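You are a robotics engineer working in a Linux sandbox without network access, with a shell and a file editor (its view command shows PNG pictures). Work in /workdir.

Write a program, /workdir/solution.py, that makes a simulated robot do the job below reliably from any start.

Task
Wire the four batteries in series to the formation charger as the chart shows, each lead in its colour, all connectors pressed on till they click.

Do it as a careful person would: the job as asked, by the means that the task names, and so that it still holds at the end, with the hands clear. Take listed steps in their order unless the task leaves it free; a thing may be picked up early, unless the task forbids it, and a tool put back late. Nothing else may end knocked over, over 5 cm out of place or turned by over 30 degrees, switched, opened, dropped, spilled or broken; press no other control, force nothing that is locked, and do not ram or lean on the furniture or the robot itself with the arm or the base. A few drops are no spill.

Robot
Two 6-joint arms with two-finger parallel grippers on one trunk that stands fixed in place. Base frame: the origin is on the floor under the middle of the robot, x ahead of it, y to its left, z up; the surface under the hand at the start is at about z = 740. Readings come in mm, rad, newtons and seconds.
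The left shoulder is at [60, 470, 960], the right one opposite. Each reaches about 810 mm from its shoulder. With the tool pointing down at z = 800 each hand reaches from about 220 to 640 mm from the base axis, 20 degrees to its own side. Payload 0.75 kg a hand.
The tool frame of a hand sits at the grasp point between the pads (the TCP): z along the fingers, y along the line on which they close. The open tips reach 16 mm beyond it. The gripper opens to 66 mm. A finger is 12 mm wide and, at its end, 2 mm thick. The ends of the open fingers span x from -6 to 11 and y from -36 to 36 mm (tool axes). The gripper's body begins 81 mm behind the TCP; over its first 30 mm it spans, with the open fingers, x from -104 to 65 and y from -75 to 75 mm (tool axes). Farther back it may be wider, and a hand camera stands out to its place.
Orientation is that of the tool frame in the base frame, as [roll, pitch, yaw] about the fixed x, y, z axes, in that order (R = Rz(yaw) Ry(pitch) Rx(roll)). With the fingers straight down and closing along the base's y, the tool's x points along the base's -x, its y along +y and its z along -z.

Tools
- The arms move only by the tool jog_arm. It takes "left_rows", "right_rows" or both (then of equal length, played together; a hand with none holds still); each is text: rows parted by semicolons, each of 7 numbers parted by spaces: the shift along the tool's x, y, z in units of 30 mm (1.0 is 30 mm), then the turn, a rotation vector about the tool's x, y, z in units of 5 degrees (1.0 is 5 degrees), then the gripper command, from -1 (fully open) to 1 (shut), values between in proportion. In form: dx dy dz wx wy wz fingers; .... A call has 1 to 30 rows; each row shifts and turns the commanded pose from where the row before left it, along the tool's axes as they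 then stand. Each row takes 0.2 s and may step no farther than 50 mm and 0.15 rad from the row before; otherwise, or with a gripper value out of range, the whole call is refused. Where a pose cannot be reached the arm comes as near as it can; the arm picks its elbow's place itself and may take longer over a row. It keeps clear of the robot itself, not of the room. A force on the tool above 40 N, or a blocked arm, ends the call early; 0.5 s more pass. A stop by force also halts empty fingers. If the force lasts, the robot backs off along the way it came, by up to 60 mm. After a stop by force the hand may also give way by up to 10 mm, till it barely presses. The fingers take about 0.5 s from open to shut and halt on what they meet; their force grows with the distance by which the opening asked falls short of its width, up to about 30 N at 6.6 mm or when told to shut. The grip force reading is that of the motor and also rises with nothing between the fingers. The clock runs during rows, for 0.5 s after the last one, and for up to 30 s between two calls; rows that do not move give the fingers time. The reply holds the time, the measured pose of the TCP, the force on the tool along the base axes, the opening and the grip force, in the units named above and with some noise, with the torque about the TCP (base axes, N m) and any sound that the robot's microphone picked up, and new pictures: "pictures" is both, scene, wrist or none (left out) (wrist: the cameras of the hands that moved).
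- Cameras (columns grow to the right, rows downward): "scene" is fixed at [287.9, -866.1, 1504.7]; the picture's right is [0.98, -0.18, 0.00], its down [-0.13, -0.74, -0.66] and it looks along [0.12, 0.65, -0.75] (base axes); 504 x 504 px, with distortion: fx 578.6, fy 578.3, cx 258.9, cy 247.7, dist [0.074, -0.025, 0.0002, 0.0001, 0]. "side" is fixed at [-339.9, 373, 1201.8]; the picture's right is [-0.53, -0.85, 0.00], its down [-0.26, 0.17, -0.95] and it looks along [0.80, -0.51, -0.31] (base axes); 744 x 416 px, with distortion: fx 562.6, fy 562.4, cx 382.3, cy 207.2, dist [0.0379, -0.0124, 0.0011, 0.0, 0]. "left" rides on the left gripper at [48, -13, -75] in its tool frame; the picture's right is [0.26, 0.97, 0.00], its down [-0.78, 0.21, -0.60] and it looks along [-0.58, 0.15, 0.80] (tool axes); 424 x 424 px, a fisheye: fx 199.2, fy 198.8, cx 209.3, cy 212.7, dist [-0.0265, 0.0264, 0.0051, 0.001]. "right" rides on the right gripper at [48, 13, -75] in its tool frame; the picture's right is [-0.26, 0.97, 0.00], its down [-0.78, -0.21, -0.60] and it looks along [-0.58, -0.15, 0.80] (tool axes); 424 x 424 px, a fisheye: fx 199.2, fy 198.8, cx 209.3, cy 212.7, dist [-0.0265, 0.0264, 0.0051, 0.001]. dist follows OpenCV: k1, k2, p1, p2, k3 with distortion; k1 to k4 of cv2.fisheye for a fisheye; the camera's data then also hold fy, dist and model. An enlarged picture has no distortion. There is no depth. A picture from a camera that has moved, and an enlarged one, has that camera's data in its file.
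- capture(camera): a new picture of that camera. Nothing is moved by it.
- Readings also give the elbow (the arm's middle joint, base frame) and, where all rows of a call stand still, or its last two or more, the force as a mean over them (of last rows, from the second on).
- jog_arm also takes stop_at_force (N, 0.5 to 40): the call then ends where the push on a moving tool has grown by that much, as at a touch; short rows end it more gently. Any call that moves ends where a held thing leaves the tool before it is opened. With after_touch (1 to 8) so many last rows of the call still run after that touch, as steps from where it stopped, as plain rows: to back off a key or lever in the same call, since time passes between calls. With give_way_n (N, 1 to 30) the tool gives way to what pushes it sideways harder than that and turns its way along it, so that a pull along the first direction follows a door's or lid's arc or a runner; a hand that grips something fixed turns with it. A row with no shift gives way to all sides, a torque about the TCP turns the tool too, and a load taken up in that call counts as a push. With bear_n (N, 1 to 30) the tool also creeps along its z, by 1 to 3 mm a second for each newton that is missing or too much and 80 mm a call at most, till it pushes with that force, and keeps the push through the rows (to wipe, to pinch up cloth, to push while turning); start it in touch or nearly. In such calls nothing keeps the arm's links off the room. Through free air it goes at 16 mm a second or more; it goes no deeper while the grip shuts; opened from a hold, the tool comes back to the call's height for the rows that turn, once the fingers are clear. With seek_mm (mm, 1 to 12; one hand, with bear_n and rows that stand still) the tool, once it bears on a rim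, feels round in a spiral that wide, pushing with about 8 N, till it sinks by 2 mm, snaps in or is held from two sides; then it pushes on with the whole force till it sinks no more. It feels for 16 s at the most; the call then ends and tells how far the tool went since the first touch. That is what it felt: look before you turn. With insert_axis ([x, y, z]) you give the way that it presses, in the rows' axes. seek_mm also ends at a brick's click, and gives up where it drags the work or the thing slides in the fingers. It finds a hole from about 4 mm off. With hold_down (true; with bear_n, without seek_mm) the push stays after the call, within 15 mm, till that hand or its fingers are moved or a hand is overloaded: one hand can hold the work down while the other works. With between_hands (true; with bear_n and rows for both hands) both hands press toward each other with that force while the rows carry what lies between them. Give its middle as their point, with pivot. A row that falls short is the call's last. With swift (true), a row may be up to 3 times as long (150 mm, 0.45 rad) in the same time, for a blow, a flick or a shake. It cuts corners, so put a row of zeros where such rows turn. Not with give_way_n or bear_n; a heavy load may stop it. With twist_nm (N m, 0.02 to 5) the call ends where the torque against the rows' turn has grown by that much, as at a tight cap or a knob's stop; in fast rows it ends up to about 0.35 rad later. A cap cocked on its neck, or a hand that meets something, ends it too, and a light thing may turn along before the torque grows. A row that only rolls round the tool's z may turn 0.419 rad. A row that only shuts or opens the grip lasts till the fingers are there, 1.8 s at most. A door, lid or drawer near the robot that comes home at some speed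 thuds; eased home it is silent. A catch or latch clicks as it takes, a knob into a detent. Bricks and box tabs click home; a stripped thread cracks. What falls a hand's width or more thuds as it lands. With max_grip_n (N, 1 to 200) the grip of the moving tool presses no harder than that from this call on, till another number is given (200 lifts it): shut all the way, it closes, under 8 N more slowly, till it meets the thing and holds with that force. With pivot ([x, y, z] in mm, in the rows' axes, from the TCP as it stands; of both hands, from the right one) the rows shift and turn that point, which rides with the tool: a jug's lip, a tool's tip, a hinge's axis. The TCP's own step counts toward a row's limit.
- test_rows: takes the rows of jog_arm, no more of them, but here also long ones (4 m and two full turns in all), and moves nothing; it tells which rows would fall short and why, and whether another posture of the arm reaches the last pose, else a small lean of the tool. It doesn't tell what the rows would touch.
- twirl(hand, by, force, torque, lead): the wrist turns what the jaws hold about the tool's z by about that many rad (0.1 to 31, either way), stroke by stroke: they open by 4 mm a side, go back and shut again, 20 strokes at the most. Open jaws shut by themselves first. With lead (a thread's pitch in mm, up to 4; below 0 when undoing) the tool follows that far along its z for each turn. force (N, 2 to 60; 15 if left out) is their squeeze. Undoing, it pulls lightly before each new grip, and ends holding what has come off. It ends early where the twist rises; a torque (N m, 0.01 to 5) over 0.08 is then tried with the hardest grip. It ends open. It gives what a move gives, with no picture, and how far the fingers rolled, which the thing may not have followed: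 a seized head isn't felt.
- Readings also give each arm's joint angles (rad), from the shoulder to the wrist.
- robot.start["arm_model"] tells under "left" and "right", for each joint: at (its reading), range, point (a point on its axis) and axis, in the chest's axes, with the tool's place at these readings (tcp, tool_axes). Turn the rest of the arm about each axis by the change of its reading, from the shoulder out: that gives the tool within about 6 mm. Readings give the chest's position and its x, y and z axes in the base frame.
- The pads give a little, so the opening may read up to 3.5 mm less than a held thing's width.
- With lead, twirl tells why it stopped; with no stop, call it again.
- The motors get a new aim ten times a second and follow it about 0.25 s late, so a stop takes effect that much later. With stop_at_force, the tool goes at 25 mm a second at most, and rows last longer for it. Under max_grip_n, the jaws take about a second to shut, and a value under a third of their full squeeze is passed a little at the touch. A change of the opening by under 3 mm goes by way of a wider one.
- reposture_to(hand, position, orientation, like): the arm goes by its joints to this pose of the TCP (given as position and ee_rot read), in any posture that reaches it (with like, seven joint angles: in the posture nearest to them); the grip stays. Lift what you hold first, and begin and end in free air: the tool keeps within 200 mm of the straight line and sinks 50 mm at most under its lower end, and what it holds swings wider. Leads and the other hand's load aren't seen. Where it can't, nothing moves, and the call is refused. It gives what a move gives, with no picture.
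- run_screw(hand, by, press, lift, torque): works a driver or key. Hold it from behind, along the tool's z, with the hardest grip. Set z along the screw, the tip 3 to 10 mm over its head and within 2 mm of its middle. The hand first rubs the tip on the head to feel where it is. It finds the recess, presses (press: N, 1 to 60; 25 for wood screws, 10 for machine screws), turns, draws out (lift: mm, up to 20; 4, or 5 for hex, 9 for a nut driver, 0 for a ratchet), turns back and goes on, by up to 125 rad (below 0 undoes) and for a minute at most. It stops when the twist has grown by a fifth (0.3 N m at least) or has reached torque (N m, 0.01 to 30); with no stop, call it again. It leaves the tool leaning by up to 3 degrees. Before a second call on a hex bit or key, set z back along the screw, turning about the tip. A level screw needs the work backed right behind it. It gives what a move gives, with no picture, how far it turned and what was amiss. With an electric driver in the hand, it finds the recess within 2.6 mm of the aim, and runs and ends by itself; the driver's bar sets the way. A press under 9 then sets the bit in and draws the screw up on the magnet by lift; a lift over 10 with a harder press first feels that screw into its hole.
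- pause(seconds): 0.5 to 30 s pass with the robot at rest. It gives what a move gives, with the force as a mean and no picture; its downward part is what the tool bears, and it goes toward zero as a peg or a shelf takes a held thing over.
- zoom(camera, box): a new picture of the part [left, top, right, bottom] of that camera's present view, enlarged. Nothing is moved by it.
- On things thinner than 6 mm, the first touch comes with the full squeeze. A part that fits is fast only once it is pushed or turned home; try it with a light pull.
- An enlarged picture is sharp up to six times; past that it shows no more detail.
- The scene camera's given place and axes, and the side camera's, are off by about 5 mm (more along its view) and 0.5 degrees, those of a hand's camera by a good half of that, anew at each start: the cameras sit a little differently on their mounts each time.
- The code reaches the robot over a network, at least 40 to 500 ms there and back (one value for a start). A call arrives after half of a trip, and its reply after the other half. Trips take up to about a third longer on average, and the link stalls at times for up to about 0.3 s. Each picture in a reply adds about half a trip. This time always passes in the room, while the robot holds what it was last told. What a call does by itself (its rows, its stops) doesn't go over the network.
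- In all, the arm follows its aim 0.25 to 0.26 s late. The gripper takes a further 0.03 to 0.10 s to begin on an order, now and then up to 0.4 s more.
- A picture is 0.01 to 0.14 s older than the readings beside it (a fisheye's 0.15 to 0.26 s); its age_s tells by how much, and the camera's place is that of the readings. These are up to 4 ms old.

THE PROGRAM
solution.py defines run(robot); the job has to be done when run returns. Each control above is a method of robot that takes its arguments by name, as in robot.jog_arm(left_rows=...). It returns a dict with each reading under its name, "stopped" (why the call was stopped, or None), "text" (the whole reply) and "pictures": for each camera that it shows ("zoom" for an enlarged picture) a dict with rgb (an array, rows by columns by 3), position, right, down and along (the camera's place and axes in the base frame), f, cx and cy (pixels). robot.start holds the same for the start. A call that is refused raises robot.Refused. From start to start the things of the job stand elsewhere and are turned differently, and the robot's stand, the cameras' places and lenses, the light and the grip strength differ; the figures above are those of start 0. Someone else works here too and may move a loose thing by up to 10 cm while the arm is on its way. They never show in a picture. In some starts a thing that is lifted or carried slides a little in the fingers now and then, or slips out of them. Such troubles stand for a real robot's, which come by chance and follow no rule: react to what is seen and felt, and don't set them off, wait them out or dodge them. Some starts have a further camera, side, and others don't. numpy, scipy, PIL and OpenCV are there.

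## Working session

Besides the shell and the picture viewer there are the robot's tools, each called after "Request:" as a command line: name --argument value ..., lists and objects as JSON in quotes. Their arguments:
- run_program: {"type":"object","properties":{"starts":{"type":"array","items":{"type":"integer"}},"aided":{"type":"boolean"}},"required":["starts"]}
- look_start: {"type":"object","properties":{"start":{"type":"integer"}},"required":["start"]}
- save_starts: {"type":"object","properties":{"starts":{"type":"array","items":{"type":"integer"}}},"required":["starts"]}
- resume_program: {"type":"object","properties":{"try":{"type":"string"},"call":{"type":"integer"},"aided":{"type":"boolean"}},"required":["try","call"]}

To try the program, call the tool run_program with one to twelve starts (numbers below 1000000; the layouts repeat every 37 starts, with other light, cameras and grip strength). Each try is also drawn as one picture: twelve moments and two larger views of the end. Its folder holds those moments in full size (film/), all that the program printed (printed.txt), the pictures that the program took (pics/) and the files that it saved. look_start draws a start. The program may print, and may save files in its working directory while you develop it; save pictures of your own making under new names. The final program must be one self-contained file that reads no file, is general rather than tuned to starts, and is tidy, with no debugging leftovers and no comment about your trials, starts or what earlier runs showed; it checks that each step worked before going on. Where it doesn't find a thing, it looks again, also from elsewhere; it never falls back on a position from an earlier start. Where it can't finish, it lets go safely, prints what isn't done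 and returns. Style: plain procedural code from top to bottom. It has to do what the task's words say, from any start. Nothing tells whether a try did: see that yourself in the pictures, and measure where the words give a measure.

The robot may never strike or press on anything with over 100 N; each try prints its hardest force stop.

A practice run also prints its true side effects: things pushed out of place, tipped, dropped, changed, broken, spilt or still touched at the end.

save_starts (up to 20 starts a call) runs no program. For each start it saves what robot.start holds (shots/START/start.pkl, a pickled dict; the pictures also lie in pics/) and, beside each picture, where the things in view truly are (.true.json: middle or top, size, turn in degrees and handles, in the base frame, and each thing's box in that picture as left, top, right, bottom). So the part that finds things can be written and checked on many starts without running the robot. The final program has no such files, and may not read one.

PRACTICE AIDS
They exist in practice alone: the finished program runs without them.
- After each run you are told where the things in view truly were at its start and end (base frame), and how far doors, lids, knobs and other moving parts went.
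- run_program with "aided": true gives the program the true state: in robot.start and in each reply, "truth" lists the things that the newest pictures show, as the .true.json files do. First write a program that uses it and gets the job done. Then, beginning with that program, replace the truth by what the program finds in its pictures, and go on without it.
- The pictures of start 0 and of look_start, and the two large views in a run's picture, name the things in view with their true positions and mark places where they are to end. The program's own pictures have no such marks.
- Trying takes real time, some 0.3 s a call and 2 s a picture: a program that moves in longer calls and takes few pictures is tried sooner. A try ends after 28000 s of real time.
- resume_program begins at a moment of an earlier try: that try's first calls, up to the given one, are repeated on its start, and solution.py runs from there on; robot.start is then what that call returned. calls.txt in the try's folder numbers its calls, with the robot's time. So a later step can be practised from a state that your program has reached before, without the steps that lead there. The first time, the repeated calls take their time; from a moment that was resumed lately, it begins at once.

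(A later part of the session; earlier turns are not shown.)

```bash
cd /workdir; cat src/a_base.py
```

```text
"""Wires four batteries in series to the formation charger.

Each arm first calibrates itself on the batteries' yellow vent caps. Then the program looks for the
connectors, picks them up one by one, presses each on its post till it clicks and checks the result.
Lengths are in mm and angles in rad; a pose is a 4 x 4 matrix.
"""
from types import SimpleNamespace as Record

import cv2
import numpy as np
from scipy.optimize import least_squares
from scipy.spatial import cKDTree
from scipy.spatial.transform import Rotation

TABLE = 740.0

# The battery tray and the charger, in their own frame: its origin is on the floor under the tray's middle.
CAPS = np.array([(x, side * (31.3 + 19.5 * k), 829.2) for x in (-23, 23) for side in (-1, 1) for k in range(6)])
POSTS = {'A+': (-62, 124), 'A-': (-62, 36), 'B+': (-62, -36), 'B-': (-62, -124), 'C+': (62, -124),
         'C-': (62, -36), 'D+': (62, 36), 'D-': (62, 124), 'charger+': (-62, 220), 'charger-': (62, 220)}
POST_TOP, POST_FOOT, SEAT = 843.0, 828.5, 830.0
LINKS = [Record(colour=colour, posts=posts, outward=np.radians(outward), spots=None, setbacks=0, clearings=0) for colour, posts, outward in (
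    ('blue', ('D-', 'charger-'), 0), ('red', ('charger+', 'A+'), 180),
    ('black', ('C-', 'D+'), 0), ('black', ('A-', 'B+'), 180), ('black', ('B-', 'C+'), -90))]
LOOKOUTS = {'right': [(-110, -170), (0, -200), (120, -170), (170, -340), (20, -370), (-120, -340)],
            'left': [(-115, 250), (-110, 410), (0, 335), (90, 420), (120, 250)],
            'strips': [(-120, -30), (-120, 130), (140, 130), (140, -30)]}
BLOCKS = [((-97, -162, TABLE), (97, 162, 777)), ((-84, -136, TABLE), (84, 136, 826)),
          ((-30, -150, TABLE), (30, 150, 831)), ((-98, 186, TABLE), (98, 314, 827))]
BENCH = (-188, -470), (420, 485)
NEIGHBOURS = [((-200, -900, 0), (500, -474, 775)), ((70, -900, 0), (500, -520, 870)), ((240, -1100, 0), (500, -595, 1010)),
              ((-200, 540, 0), (500, 900, 770)), ((-200, 600, 0), (500, 1000, 900))]

# A connector, in its own frame: z runs from the mouth to the top, x along the boot that holds the cable.
RADIUS, HEIGHT, BOOT_LEVEL, BOOT_RADIUS, BOOT_END = 11.0, 33.0, 20.0, 3.6, 21.0
CABLE_ROOT, CABLE_LENGTH, CABLE_HANGS = 18.0, 220.0, (24.0, 0.0, BOOT_LEVEL)
COLOURS = ('black', 'red', 'blue')
MOST_SETBACKS, PIVOT_COST = 4, 1.2

# The arms
JOINT_LOW = np.array([-2.95, -1.70, 0.42, -2.95, 0.25, -2.95])
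JOINT_HIGH = np.array([2.95, 1.21, 2.90, 2.95, 2.10, 2.95])
UPPER_ARM, FOREARM, HAND = np.array([60.0, 0.0, 300.0]), 300.0, 199.7
JOINT_SAG = np.array([0.0, 4.0, 2.5, 11.0, 5.0, 0.0]) / 1e5
JOINT_PLAY = np.array([0.002, 0.013, 0.007, 0.0015, 0.0022, 0.0022])
JOINT_STIFFNESS = np.array([76e3, 275e3, 300e3, 50e3, 115e3, 30e3])
DOWN = np.diag([-1.0, 1.0, -1.0])
UP = np.array([0.0, 0.0, 1.0])
FULL_OPENING, PICK_OPENING = 66.0, 31.0
PINCH, TOP_PINCH = np.array([2.9, 0.0, 12.7]), 30.2
HEADINGS = np.radians(np.arange(0, 360, 7.5))
FINGER_DEPTHS = [0, 4, 9, 15, 22, 32, 43, 55, 68, 80]

world = Record(robot=None, reply=None, arms=[], fixture=None, matches=[], chart=None, chart_width=None, loose=[], plugged={},
               failed_grasps=[], tried=[], phantoms=[], clicks=0, pops=0)


# ---------------------------------------------------------------- geometry

def unit(v):
    return v / (np.linalg.norm(v, axis=-1, keepdims=True) + 1e-12)


def norm(v):
    return np.linalg.norm(v, axis=-1)


def turn(axis, angle):
    """Rotation matrices about the x, y or z axis (0, 1, 2)."""
    angle = np.asarray(angle, float)
    i, j = (axis + 1) % 3, (axis + 2) % 3
    R = np.zeros(angle.shape + (3, 3))
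    R[..., axis, axis] = 1
    R[..., i, i] = R[..., j, j] = np.cos(angle)
    R[..., j, i] = np.sin(angle)
    R[..., i, j] = -np.sin(angle)
    return R


def pose(p=(0, 0, 0), R=np.eye(3)):
    p, R = np.asarray(p, float), np.asarray(R, float)
    T = np.zeros(np.broadcast_shapes(p.shape[:-1], R.shape[:-2]) + (4, 4))
    T[..., :3, :3], T[..., :3, 3], T[..., 3, 3] = R, p, 1
    return T


def inverse(T):
    R = np.swapaxes(T[..., :3, :3], -1, -2)
    return pose(-(R @ T[..., :3, 3:])[..., 0], R)


def nudge(x):
    """The pose that a shift and a rotation vector make."""
    return pose(x[:3], Rotation.from_rotvec(x[3:6]).as_matrix())


def place(T, points):
    """Points of T's frame, given in the outer frame."""
    points = np.asarray(points, float)
    if points.ndim == 1:
        return T[..., :3, :3] @ points + T[..., :3, 3]
    return points @ np.swapaxes(T[..., :3, :3], -1, -2) + T[..., None, :3, 3]


def shifted(T, shift):
    return pose(T[..., :3, 3] + shift, T[..., :3, :3])


def shifted_to(points, z):
    return np.concatenate([points[..., :2], np.full(points.shape[:-1] + (1,), float(z))], -1)


def combinations(*values):
    return [v.ravel() for v in np.meshgrid(*values, indexing='ij')]


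# ---------------------------------------------------------------- kinematics

def chain(arm, q):
    """The elbow's and the wrist's place and the tool's pose at these joint angles."""
    upper = turn(2, arm.side * q[..., 0]) @ turn(1, q[..., 1])
    fore = upper @ turn(1, q[..., 2])
    R = fore @ turn(2, arm.side * q[..., 3]) @ turn(1, q[..., 4]) @ turn(2, arm.side * q[..., 5])
    elbow = arm.shoulder + upper @ UPPER_ARM
    wrist = elbow + FOREARM * fore[..., 2]
    return elbow, wrist, pose(wrist + HAND * R[..., 2], R)


def forward(arm, q):
    return chain(arm, q)[2]


def solve(arm, T):
    """Joint angles for a tool pose; NaN where it is out of reach."""
    w = T[..., :3, 3] - HAND * T[..., :3, 2] - arm.shoulder
    upper, bend = norm(UPPER_ARM), np.arctan2(UPPER_ARM[0], UPPER_ARM[2])
    azimuth = np.arctan2(w[..., 1], w[..., 0])
    cosine = (norm(w) ** 2 - upper ** 2 - FOREARM ** 2) / (2 * upper * FOREARM)
    elbow = np.arccos(np.where(abs(cosine) <= 1, cosine, np.nan))
    lift = np.arctan2(norm(w[..., :2]), w[..., 2]) - np.arctan2(FOREARM * np.sin(elbow), upper + FOREARM * np.cos(elbow))
    M = np.swapaxes(turn(2, azimuth) @ turn(1, lift + elbow), -1, -2) @ T[..., :3, :3]
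    return np.stack([arm.side * azimuth, lift - bend, elbow + bend, arm.side * np.arctan2(M[..., 1, 2], M[..., 0, 2]),
                     np.arccos(np.clip(M[..., 2, 2], -1, 1)), arm.side * np.arctan2(M[..., 2, 1], -M[..., 2, 0])], -1)


def slack(arm, q):
    """How far the joints are from their limits; negative where a pose can't be taken."""
    read = q - arm.offset
    return np.nan_to_num(np.minimum(read - JOINT_LOW, JOINT_HIGH - read).min(-1), nan=-1.0)


def jacobian(arm, q):
    T, moved = forward(arm, q), forward(arm, q + 1e-5 * np.eye(6))
    spin = Rotation.from_matrix(moved[:, :3, :3] @ T[:3, :3].T).as_rotvec()
    return np.hstack([moved[:, :3, 3] - T[:3, 3], spin]).T / 1e-5


def sag(arm, q):
    """How far the motors' aim has to lead for the hand's weight."""
    height = place(forward(arm, q + 1e-4 * np.eye(7, 6)), (0, 0, -130))[:, 2]
    return JOINT_SAG * (height[:6] - height[6]) / 1e-4


def new_arm(name, start):
    side = -1 if name == 'left' else 1
    right, along = unit(np.array([-0.256 * side, 0.9667, 0])), unit(np.array([-0.5768, -0.1527 * side, 0.8025]))
    down = unit(np.cross(along, right))
    mount = pose((48.2, 12.7 * side, -75), np.column_stack([np.cross(down, along), down, along]))
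    shoulder = np.add(start['chest position'], start['arm_model'][name]['point'][1]).round()
    return Record(name=name, side=side, shoulder=shoulder, mount=mount, mount_error=np.zeros(6), offset=np.zeros(6),
                  read=None, aim=None, way=np.zeros(6), lead=np.zeros(6), play=JOINT_PLAY.copy(), opening=FULL_OPENING,
                  optics=None, parked=False, table_colour=np.array([157.0, 175.0, 152.0]))


def joints(arm):
    """The true joint angles."""
    return arm.read + arm.offset


def tool(arm):
    return forward(arm, joints(arm))


# ---------------------------------------------------------------- motion

def note(reply):
    """Takes in the readings of a reply."""
    world.reply = reply
    world.clicks += 'snap' in str(reply.get('heard'))
    world.pops += 'pop' in str(reply.get('heard'))
    for arm in world.arms:
        R = Rotation.from_euler('xyz', reply[arm.name + '_ee_rot']).as_matrix()
        given = np.delete(reply[arm.name + '_joint angles'], 2)
        q = solve(arm, pose(reply[arm.name + '_position'], R))
        arm.read = q if np.all(abs(q - given) < 0.03) else given
    return reply


def resume(arm):
    """Sets the commanded pose anew, to where the arm stands."""
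    reply = world.reply
    arm.aim, arm.way, arm.lead = arm.read, np.zeros(6), np.zeros(6)
    try:
        note(world.robot.reposture_to(hand=arm.name, position=reply[arm.name + '_position'], orientation=reply[arm.name + '_ee_rot'],
                                      like=reply[arm.name + '_joint angles']))
    except world.robot.Refused:
        arm.aim = arm.read + sag(arm, arm.read)


def send(arm, aims, rest=1):
    """Jogs through these motor aims, one a row; tells whether all rows ran."""
    fingers, arm.parked = f'{1 - 2 * arm.opening / FULL_OPENING:.3f}', False
    rows = []
    for aim in aims:
        step = inverse(forward(arm, arm.aim)) @ forward(arm, aim)
        spin = Rotation.from_matrix(step[:3, :3]).as_rotvec()
        parts = int(max(norm(step[:3, 3]) / 48, norm(spin) / 0.145)) + 1
        for part in range(parts):
            shift = Rotation.from_rotvec(-spin * part / parts).apply(step[:3, 3]) / parts
            rows.append(' '.join(f'{v:.5f}' for v in [*shift / 30, *np.degrees(spin / parts) / 5]) + ' ' + fingers)
        arm.aim = aim
    rows += ['0 0 0 0 0 0 ' + fingers] * rest
    for first in range(0, len(rows), 30):
        if note(world.robot.jog_arm(**{arm.name + '_rows': ';'.join(rows[first:first + 30])}))['stopped']:
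            arm.aim, arm.way, arm.lead = arm.read, np.zeros(6), np.zeros(6)
            return False
    return True


def follow(arm, path, speed=35.0, rest=1, force=None):
    """Moves along a path of true joint angles at `speed` mm a row, with the aim ahead by the joints' sag and friction.

    A move in touch with something gives the `force` to bear down with; a move in free air teaches how far ahead to aim.
    """
    if not np.isfinite(path).all():
        return False
    path, way = np.vstack([joints(arm), path]), arm.way
    T = forward(arm, path)
    spin = Rotation.from_matrix(np.swapaxes(T[:-1, :3, :3], 1, 2) @ T[1:, :3, :3]).magnitude()
    length = np.maximum(np.maximum(norm(np.diff(T[:, :3, 3], axis=0)) / speed, spin / 0.13), abs(np.diff(path, axis=0)).max(1) / 0.15)
    length = np.concatenate([[0], np.cumsum(length + 1e-9)])
    marks = np.linspace(0, length[-1], int(length[-1]) + 2)
    path = np.column_stack([np.interp(marks, length, column) for column in path.T])
    push = -jacobian(arm, path[-1])[2] * force / JOINT_STIFFNESS if force else 0
    aims = []
    for step, q in zip(np.diff(path, axis=0), path[1:]):
        arm.way = np.where(abs(step) > 0.0003, np.sign(step), arm.way)
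        aims.append(q - arm.offset + sag(arm, q) + arm.lead + arm.way * arm.play + push)
    if not send(arm, aims, rest):
        return False
    if force is None:
        if abs(path[-1] - path[0]).max() < 0.1:
            change = 0.3 * (arm.way * way < 0) * arm.way * np.clip(path[-1] - joints(arm), -0.01, 0.01)
            arm.play = np.clip(arm.play + change, 0.3 * JOINT_PLAY, 2.5 * JOINT_PLAY)
        arm.lead = arm.aim - arm.read - sag(arm, joints(arm)) - arm.way * arm.play
        if abs(arm.lead).max() > 0.06:
            resume(arm)
    return True


def straight(arm, goal):
    """The joint path on which the tool goes straight to the pose `goal`."""
    start = tool(arm)
    spin = Rotation.from_matrix(start[:3, :3].T @ goal[:3, :3]).as_rotvec()
    part = np.linspace(0, 1, int(max(norm(goal[:3, 3] - start[:3, 3]) / 8, norm(spin) / 0.05)) + 2)[1:, None]
    return solve(arm, pose(start[:3, 3] + part * (goal[:3, 3] - start[:3, 3]), start[:3, :3] @ Rotation.from_rotvec(part * spin).as_matrix()))


def glide(arm, goal, speed=12.0, rest=1, force=None):
    path = straight(arm, goal)
    if slack(arm, path).min() < -0.09 or abs(np.diff(np.vstack([joints(arm), path]), axis=0)).max() > 0.5:
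        return False
    return follow(arm, path, speed, rest, force)


def creep(arm, goal, point, force=None):
    """A fine step to `goal`, exact for a point of the tool; the wrist spares the stickier joints a change of direction."""
    q, now, weight = joints(arm), tool(arm), np.array([1, 1, 0.6, 40, 40, 40])
    J = jacobian(arm, q)
    J[:3] += np.cross(J[3:].T, now[:3, :3] @ point).T
    error = weight * np.append(place(goal, point) - place(now, point), Rotation.from_matrix(goal[:3, :3] @ now[:3, :3].T).as_rotvec())
    J = weight[:, None] * J
    steps = [np.linalg.solve((J * free).T @ (J * free) + 30 * np.eye(6), (J * free).T @ error)
             for free in np.column_stack(combinations([1, 0], [1, 0], [1, 0], [1], [1], [1]))]
    costs = [norm(J @ step - error) + 0.35 * norm(J[:3] * arm.play * (step * arm.way < -0.0003)).sum() for step in steps]
    return follow(arm, [q + steps[np.argmin(costs)]], 4.0, 1, force)


def felt(arm):
    return np.array(world.reply[arm.name + '_ft_force'])


def settle(arm, goal, point, tolerance):
    """Corrects what the friction has left of the way to `goal`, unless something resists; tells how far off a point of the tool still is."""
    before = felt(arm)
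    for tries in range(9):
        error = norm((place(tool(arm), point) - place(goal, point)) * (1, 1, 0.5))
        resisted = tries > 1 and norm(felt(arm) - before) > 15 and norm(felt(arm)) > 20
        if error < tolerance + 0.3 * max(tries - 2, 0) or tries == 8 or resisted or not creep(arm, goal, point):
            return error


def grip(arm, opening, rest=2):
    arm.opening = opening
    send(arm, [], rest)
    return world.reply[arm.name + '_width']


# ---------------------------------------------------------------- cameras

def picture_of(arm, picture):
    """A picture of the hand's camera, with the joint angles and the opening at which it was taken."""
    axes = Rotation.from_matrix(np.column_stack([picture[k] for k in ('right', 'down', 'along')])).as_matrix()
    view = Record(arm=arm, rgb=np.asarray(picture['rgb']), read=arm.read, width=world.reply[arm.name + '_width'],
                  lens=inverse(forward(arm, arm.read) @ arm.mount) @ pose(picture['position'], axes),
                  focal=np.array([picture['f'], picture.get('fy', picture['f'])]), middle=np.array([picture['cx'], picture['cy']]) - 0.5,
                  fisheye=np.array(picture['dist']) if picture.get('model') == 'fisheye' else None)
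    aim_view(view)
    return view


def aim_view(view):
    view.tool = forward(view.arm, view.read + view.arm.offset)
    view.pose = view.tool @ view.arm.mount @ nudge(view.arm.mount_error) @ view.lens


def capture(arm):
    view = picture_of(arm, world.robot.capture(camera=arm.name)['pictures'][arm.name])
    arm.optics = view
    return view


def close_up(arm, target, radius):
    """An enlarged picture of the ball of this radius round `target`."""
    local = place(inverse(tool(arm) @ arm.mount @ nudge(arm.mount_error)), target)
    size = np.array(arm.optics.rgb.shape[1::-1])
    half = np.clip(arm.optics.focal[0] * radius / norm(local), 36, 120)
    middle = np.clip(pixels(arm.optics, local), half, size - half)
    box = [int(v) for v in (*(middle - half), *(middle + half))]
    return classify(picture_of(arm, world.robot.zoom(camera=arm.name, box=box)['pictures']['zoom']))


def bent(view, angle):
    k, square = view.fisheye, angle * angle
    return angle * (1 + square * (k[0] + square * (k[1] + square * (k[2] + square * k[3]))))


def pixels(view, local):
    """Where points given in the camera's axes lie in the picture."""
    if view.fisheye is None:
        return local[..., :2] / np.maximum(local[..., 2:], 1e-3) * view.focal + view.middle
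    radius = norm(local[..., :2]) + 1e-9
    return local[..., :2] * (bent(view, np.arctan2(radius, local[..., 2])) / radius)[..., None] * view.focal + view.middle


def project(view, points):
    return pixels(view, (points - view.pose[:3, 3]) @ view.pose[:3, :3])


def rays(view, uv):
    """The directions, in the base frame, in which these pixels look."""
    xy = (np.asarray(uv, float) - view.middle) / view.focal
    if view.fisheye is None:
        local = unit(np.concatenate([xy, np.ones_like(xy[..., :1])], -1))
    else:
        angles = np.linspace(0, 1.6, 400)
        angle = np.interp(norm(xy), bent(view, angles), angles)[..., None]
        local = np.concatenate([unit(xy) * np.sin(angle), np.cos(angle)], -1)
    return local @ view.pose[:3, :3].T


def on_level(view, uv, z):
    direction = rays(view, uv)
    return view.pose[:3, 3] + direction * ((z - view.pose[2, 3]) / np.minimum(direction[..., 2], -1e-3))[..., None]
```

```bash
cd /workdir; cat src/b_air.py src/b_cal.py
```

```text
# ---------------------------------------------------------------- keeping clear

def finger_points(opening, margin=0.0):
    """Points on the fingers' surfaces in the tool's frame, by finger, by depth behind the tip and round the section."""
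    side, depth, across, outward = combinations([-1, 1], FINGER_DEPTHS, [0, 0.5, 1], [0, 1])
    back, front = -2.2 - 0.32 * depth - margin, 8 + 0.18 * depth + np.interp(depth, [55, 68], [0, 7]) + margin
    inner, outer = opening / 2 + 0.08 * depth - margin, opening / 2 + 2.3 + 0.38 * depth + margin
    return np.column_stack([back + across * (front - back), side * (inner + outward * (outer - inner)), 16 - depth + margin * (depth == 0)])


def body_balls(arm):
    """Balls (x, y, z, radius) that cover the gripper's rail, motor and cameras, in the tool's frame."""
    rail = [(x, y, -98, 18) for x in (-10, 10) for y in range(-60, 61, 20)]
    roots = [(x, y, -72, 16) for x in (-10, 10) for y in (-40, -20, 20, 40)]
    big_camera = [(x, y, z, 23) for x, z in ((-108, -127), (-78, -146), (-50, -150)) for y in (-10, 10)]
    return np.array(rail + roots + big_camera + [(54, 14 * arm.side, -83, 15), (0, 0, -135, 42), (0, 0, -185, 50)], float)


def box_distance(points, low, high):
    out = np.maximum(np.subtract(low, points), np.subtract(points, high))
    return norm(np.maximum(out, 0)) + np.minimum(out.max(-1), 0)


def pillar_distance(points, x, y, radius, top):
    out = np.stack([np.hypot(points[..., 0] - x, points[..., 1] - y) - radius, points[..., 2] - top], -1)
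    return norm(np.maximum(out, 0)) + np.minimum(out.max(-1), 0)


def rod_distance(points, a, b, radius):
    part = np.clip((points - a) @ (b - a) / max((b - a) @ (b - a), 1e-6), 0, 1)
    return norm(points - a - part[..., None] * (b - a)) - radius


def fixture_distance(points):
    """How far points are from the tray, the batteries and the charger."""
    return np.min([box_distance(place(inverse(world.fixture), points), low, high) for low, high in BLOCKS], axis=0)


def room_distance(points, spare=None, posts=True):
    """How far points are from all that stands fast; the post named `spare` doesn't count."""
    distances = [points[..., 2] - TABLE, box_distance(points, (-400, -900, 0), (195, 900, 838))]
    distances += [pillar_distance(points, *arm.shoulder[:2], 95, 1000) for arm in world.arms]
    if world.fixture is not None:
        local = place(inverse(world.fixture), points)
        distances += [box_distance(local, low, high) for low, high in BLOCKS + NEIGHBOURS]
        for name, (x, y) in POSTS.items() if posts else ():
            distances.append(pillar_distance(local, x, y, 12.5, POST_FOOT + 0.5))
            if name != spare:
                distances.append(pillar_distance(local, x, y, *((14, POST_FOOT + 35) if name in world.plugged else (6, POST_TOP))))
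    if world.chart is not None:
        local = place(inverse(world.chart), points)
        board = 0.94 * local[..., 0] - 0.34 * (local[..., 2] - TABLE)
        distances.append(np.maximum(box_distance(local, (0, -world.chart_width, 0), (210, world.chart_width, 1012)), -board))
    return np.min(distances, axis=0)


def loose_distance(points, spare=None):
    """How far points are from the connectors that lie about, but for `spare`."""
    distances = [np.full(points.shape[:-1], 500.0)]
    for other in world.loose:
        if other is not spare:
            distances += [rod_distance(points, *place(other.pose, [(0, 0, 7), (0, 0, 26)]), 13),
                          rod_distance(points, *place(other.pose, [(0, 0, 20), (18, 0, 20)]), 4)]
    return np.min(distances, axis=0)


def body_clearance(arm, q, post=None, spare=None):
    """The least gap between the room and the gripper's body or the forearm."""
    elbow, wrist, T = chain(arm, q)
    balls = body_balls(arm)
    forearm = wrist[..., None, :] + np.linspace(0.15, 0.75, 4)[:, None] * (elbow - wrist)[..., None, :]
    points = np.concatenate([place(T, balls[:, :3]), forearm], -2)
    gaps = np.minimum(room_distance(points, post), loose_distance(points, spare))
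    return (gaps - np.append(balls[:, 3], [42] * 4)).min(-1)


def finger_clearance(T, opening, post=None, spare=None):
    points = place(T, finger_points(opening))
    return np.minimum(room_distance(points, post), loose_distance(points, spare)).min(-1)


def clearance(arm, q):
    """The least gap between the room and the arm."""
    tips = place(forward(arm, q), finger_points(arm.opening)[1::6])
    return np.minimum(body_clearance(arm, q), np.minimum(room_distance(tips), loose_distance(tips)).min(-1) - 5)


def between(corners):
    """A joint path through these joint angles, in small steps."""
    return np.vstack([np.linspace(a, b, int(abs(b - a).max() / 0.04) + 2) for a, b in zip(corners, corners[1:])])


def travel(arm, goal, room=45.0):
    """Takes the empty hand to these joint angles, as high over everything as needed."""
    start, best = joints(arm), None
    for lift in (0, 0.1, 0.2, 0.35, 0.5, 0.7):
        rise = np.array([0, -lift, 0, 0, 0, 0])
        path = between([start, np.maximum(start + rise, JOINT_LOW), np.maximum(goal + rise, JOINT_LOW), goal])
        gaps, tips = clearance(arm, path), forward(arm, path)[:, :3, 3]
        needed = np.minimum(room, np.minimum(gaps[0] + 0.3 * norm(tips - tips[0]), gaps[-1] + 0.3 * norm(tips - tips[-1])))
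        lack = (needed - gaps).max()
        if best is None or lack < best[0] - 1:
            best = lack, path, gaps.min() - min(gaps[0], gaps[-1], 10)
        if lack < 3:
            break
    return best[2] > -3 and follow(arm, best[1], 45.0, rest=2)


def park(arm):
    arm.parked = arm.parked or travel(arm, solve(arm, pose(arm.shoulder + (260, 0, 110), DOWN)))


def make_way(arm):
    """Parks the other arm."""
    park(world.arms[arm is world.arms[0]])


def vantage_points(arm, target, distances, room=30.0):
    """Joint angles from which the hand's camera has `target` in free view, and the lines of sight."""
    heading, tilt, roll, distance = combinations(np.radians(np.arange(0, 360, 20)), np.radians([-40, -25, -12, 0, 15, 30, 45]),
                                                 np.radians([-35, -18, 0, 18, 35]), distances)
    R = turn(2, heading) @ turn(1, -tilt) @ turn(0, roll) @ DOWN
    sight = R @ unit(np.array([-0.24, -0.08 * arm.side, 0.97]))
    q = solve(arm, pose(target - R @ arm.mount[:3, 3] - distance[:, None] * sight, R))
    good = (slack(arm, q) > 0.08) & (q[:, 4] > 0.45) & (sight[:, 2] < -0.55) & (abs(q[:, 3]) < 1.3)
    good[good] = clearance(arm, q[good]) > room
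    return q[good], sight[good]


# ---------------------------------------------------------------- calibration

def find_caps(view):
    """The middles of the yellow spots that are as large as a vent cap."""
    rgb = view.rgb.astype(np.float32)
    yellow = np.minimum(rgb[..., 0], rgb[..., 1]) - rgb[..., 2]
    peak = cv2.dilate(cv2.GaussianBlur(yellow, (0, 0), 0.8), np.ones((9, 9)))
    mask = (yellow > 0.15 * (rgb.max(2) + 10)) & (yellow > 25) & (yellow > 0.55 * peak)
    _, _, stats, uv = cv2.connectedComponentsWithStats(mask.astype(np.uint8), connectivity=4)
    uv, area = uv[1:], stats[1:, 4]
    steep = np.clip(-rays(view, uv)[:, 2], 0.01, 1)
    distance = (view.pose[2, 3] - CAPS[0, 2]) / steep
    expected = (133 * steep + 39 * np.sqrt(1 - steep ** 2)) * (view.focal[0] / distance) ** 2
    return uv[(steep > 0.4) & (area > 6) & (area > 0.55 * expected) & (area < 1.9 * expected)]


def match_caps(view, reach):
    """Pairs the yellow spots with the pattern of caps, within `reach` of where it is expected."""
    uv = find_caps(view)
    if len(uv) < 12:
        return None
    frame = pose() if world.fixture is None else world.fixture
    spots = place(inverse(frame), on_level(view, uv, CAPS[0, 2]))[:, :2]
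    tree = cKDTree(spots)
    scale, angle, spot, cap = combinations(np.linspace(0.88, 1.12, 5), np.radians(np.arange(-24, 25, 3)), np.arange(len(uv)), [0, 6, 12, 18])
    R = turn(2, angle)[:, :2, :2] * scale[:, None, None]
    guesses = (CAPS[None, :, :2] - CAPS[cap, None, :2]) @ np.swapaxes(R, 1, 2) + spots[spot, None]
    guesses = guesses[norm(guesses.mean(1)) < reach]
    if not len(guesses):
        return None
    distance, nearest = tree.query(guesses)
    best = None
    for k in np.argsort(-np.clip(1 - (distance / 7) ** 2, 0, 1).sum(1))[:40:4]:
        good, partner, x = distance[k] < 7, nearest[k], np.zeros(6)
        caps = place(frame, np.column_stack([CAPS[:, :2] + guesses[k].mean(0), CAPS[:, 2]]))
        middle = caps.mean(0)
        for tolerance in (5, 3, 2):
            if good.sum() < 8:
                break
            x = least_squares(lambda x: np.append(project(view, middle + place(nudge(x), caps[good] - middle)) - uv[partner[good]],
                                                  x / (100, 100, 50, 0.3, 0.3, 1)), x, loss='soft_l1').x
            moved = middle + place(nudge(x), caps - middle)
            miss, partner = cKDTree(rays(view, uv)).query(unit(moved - view.pose[:3, 3]))
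            good = miss * norm(moved - view.pose[:3, 3]) < tolerance
        else:
            if best is None or good.sum() > len(best.marks):
                best = Record(view=view, marks=CAPS[good], uv=uv[partner[good]], middle=moved.mean(0), caps=True)
    return best if best is not None and len(best.marks) >= (16 if world.fixture is None else 12) else None


def match_posts(view):
    """Finds the bright tops of the posts near where they are expected."""
    across = np.arange(-13, 13.1, 0.25)
    patch, hand = np.column_stack(combinations(across, across, [POST_TOP])), hand_mask(view)
    radius = norm(patch[:, :2]).reshape(len(across), -1)[24:-24, 24:-24]
    shapes = np.float32([ramp(radius, 5.0, 4.4), ramp(radius, 7.0, 6.5) - ramp(radius, 5.0, 4.4)])
    marks, uv = [], []
    for x, y in POSTS.values():
        points = place(world.fixture, patch + (x, y, 0))
        way, at = points.mean(0) - view.pose[:3, 3], project(view, points)
        if way[2] < -0.6 * norm(way) and norm(way) < 270 and sample(hand, at, 255).mean() < 20:
            image = sample(view.rgb, at).min(1).reshape(len(across), -1).astype(np.float32)
            disc, ring = (cv2.matchTemplate(image, shape / shape.sum(), cv2.TM_CCORR) for shape in shapes)
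            best = np.unravel_index((disc - 0.5 * ring).argmax(), disc.shape)
            off = (np.array(best) - 24) / 4
            if abs(off).max() < 5.5 and disc[best] - ring[best] > max(38, 70 - 0.5 * ring[best]):
                marks.append((x, y, POST_TOP))
                uv.append(project(view, place(world.fixture, np.append(off + (x, y), POST_TOP))))
    return Record(view=view, marks=np.array(marks), uv=np.array(uv), caps=False) if marks else None


def calibrate():
    """Fits the joints' offsets, the cameras' mounts, the tray's place and the caps' seeming height to all marks seen so far."""
    spread = np.concatenate([np.tile([0.04] * 6 + [2.0, 2.0, 3.0] + [0.005] * 3, 2), [300, 300, 0.02, 1.5]])
    prior = np.concatenate([np.zeros(24), world.matches[0].middle[:2], [0, 0]])

    def misses(x):
        for arm, part in zip(world.arms, (x[:12], x[12:24])):
            arm.offset, arm.mount_error = part[:6].copy(), part[6:].copy()
        world.fixture = pose((x[24], x[25], 0), turn(2, x[26]))
        for match in world.matches:
            aim_view(match.view)
            match.miss = project(match.view, place(world.fixture, match.marks + match.caps * x[27] * UP)) - match.uv
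        return np.concatenate([match.miss.ravel() / (0.65 if match.caps else 0.4) for match in world.matches] + [(x - prior) / spread])

    rough = least_squares(misses, prior, x_scale=spread, method='lm').x
    misses(least_squares(misses, rough, x_scale=spread, loss='soft_l1', max_nfev=12).x)
    errors = [np.median(norm(match.miss)) * match.caps for match in world.matches]
    if len(errors) > 4 and max(errors) > 1.3 + 2 * np.median(errors):
        del world.matches[np.argmax(errors)]
        calibrate()


def sight_fixture(arm, reach):
    """Takes a picture and, if it shows the caps, improves the calibration with it."""
    view = capture(arm)
    match = match_caps(view, reach)
    if match is not None:
        world.matches.append(match)
        calibrate()
    return view, match is not None


def find_fixture():
    """Looks over the table from several places till the caps are found."""
    left, right = world.arms
    for arm, x, y, heading, tilt in ((right, 440, -50, 0.0, 0.3), (right, 400, -100, 0.3, 0.5), (left, 400, -50, -0.6, 0.5), (right, 400, -150, 0.3, 0.1),
                                     (left, 400, 60, -0.3, 0.1), (right, 450, -280, 0.3, 0.3), (left, 450, 200, -0.3, 0.3)):
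        travel(arm, solve(arm, pose((x, y, 1035), turn(2, heading) @ turn(1, -tilt) @ DOWN)))
        if sight_fixture(arm, 2000)[1]:
            world.chart, world.chart_width = world.fixture @ pose((150, 0, 0)), 400.0
            return arm
        park(arm)
    return None


def varied_postures(arm, spot, distances, count):
    """Postures that differ as much as they can, from which the hand's camera looks down on a spot of the tray's frame."""
    q, sight = vantage_points(arm, place(world.fixture, (*spot, POST_FOOT)), distances, room=55)
    good = (sight[:, 2] < max(-0.85, np.percentile(sight[:, 2], 40))) & (abs(q[:, 5]) < 2.4)
    q, sight = q[good], sight[good]
    scaled = q * (3, 2, 2, 1, 1.5, 0.6)
    chosen = [np.argmin(sight[:, 2] + 0.3 * abs(q[:, 3]) + 0.3 * abs(q[:, 5]))]
    while len(chosen) < count:
        chosen.append(norm(scaled[:, None] - scaled[chosen]).min(1).argmax())
    return list(q[chosen])


def calibrate_arm(arm):
    """Calibrates an arm on the caps, then more finely on the posts; gives the pictures, or None if too few show the caps."""
    postures = varied_postures(arm, (0, -25 * arm.side), [190, 240], 14)
    views, found = [], 0
    for q in postures[:1] + sorted(postures[1:7], key=lambda q: q[5]) + postures[7:]:
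        if found < 7 and travel(arm, q, 60):
            view, seen = sight_fixture(arm, 70 if found < 3 else 25)
            views.append(view)
            found += seen
    if found < 4:
        return None
    for q in sorted(varied_postures(arm, (0, 190 if arm.name == 'left' else -90), [150, 190], 3), key=lambda q: -q[5]):
        if travel(arm, q, 60):
            views.append(capture(arm))
    for view in views:
        aim_view(view)
    world.matches += filter(None, map(match_posts, views))
    calibrate()
    return views
```

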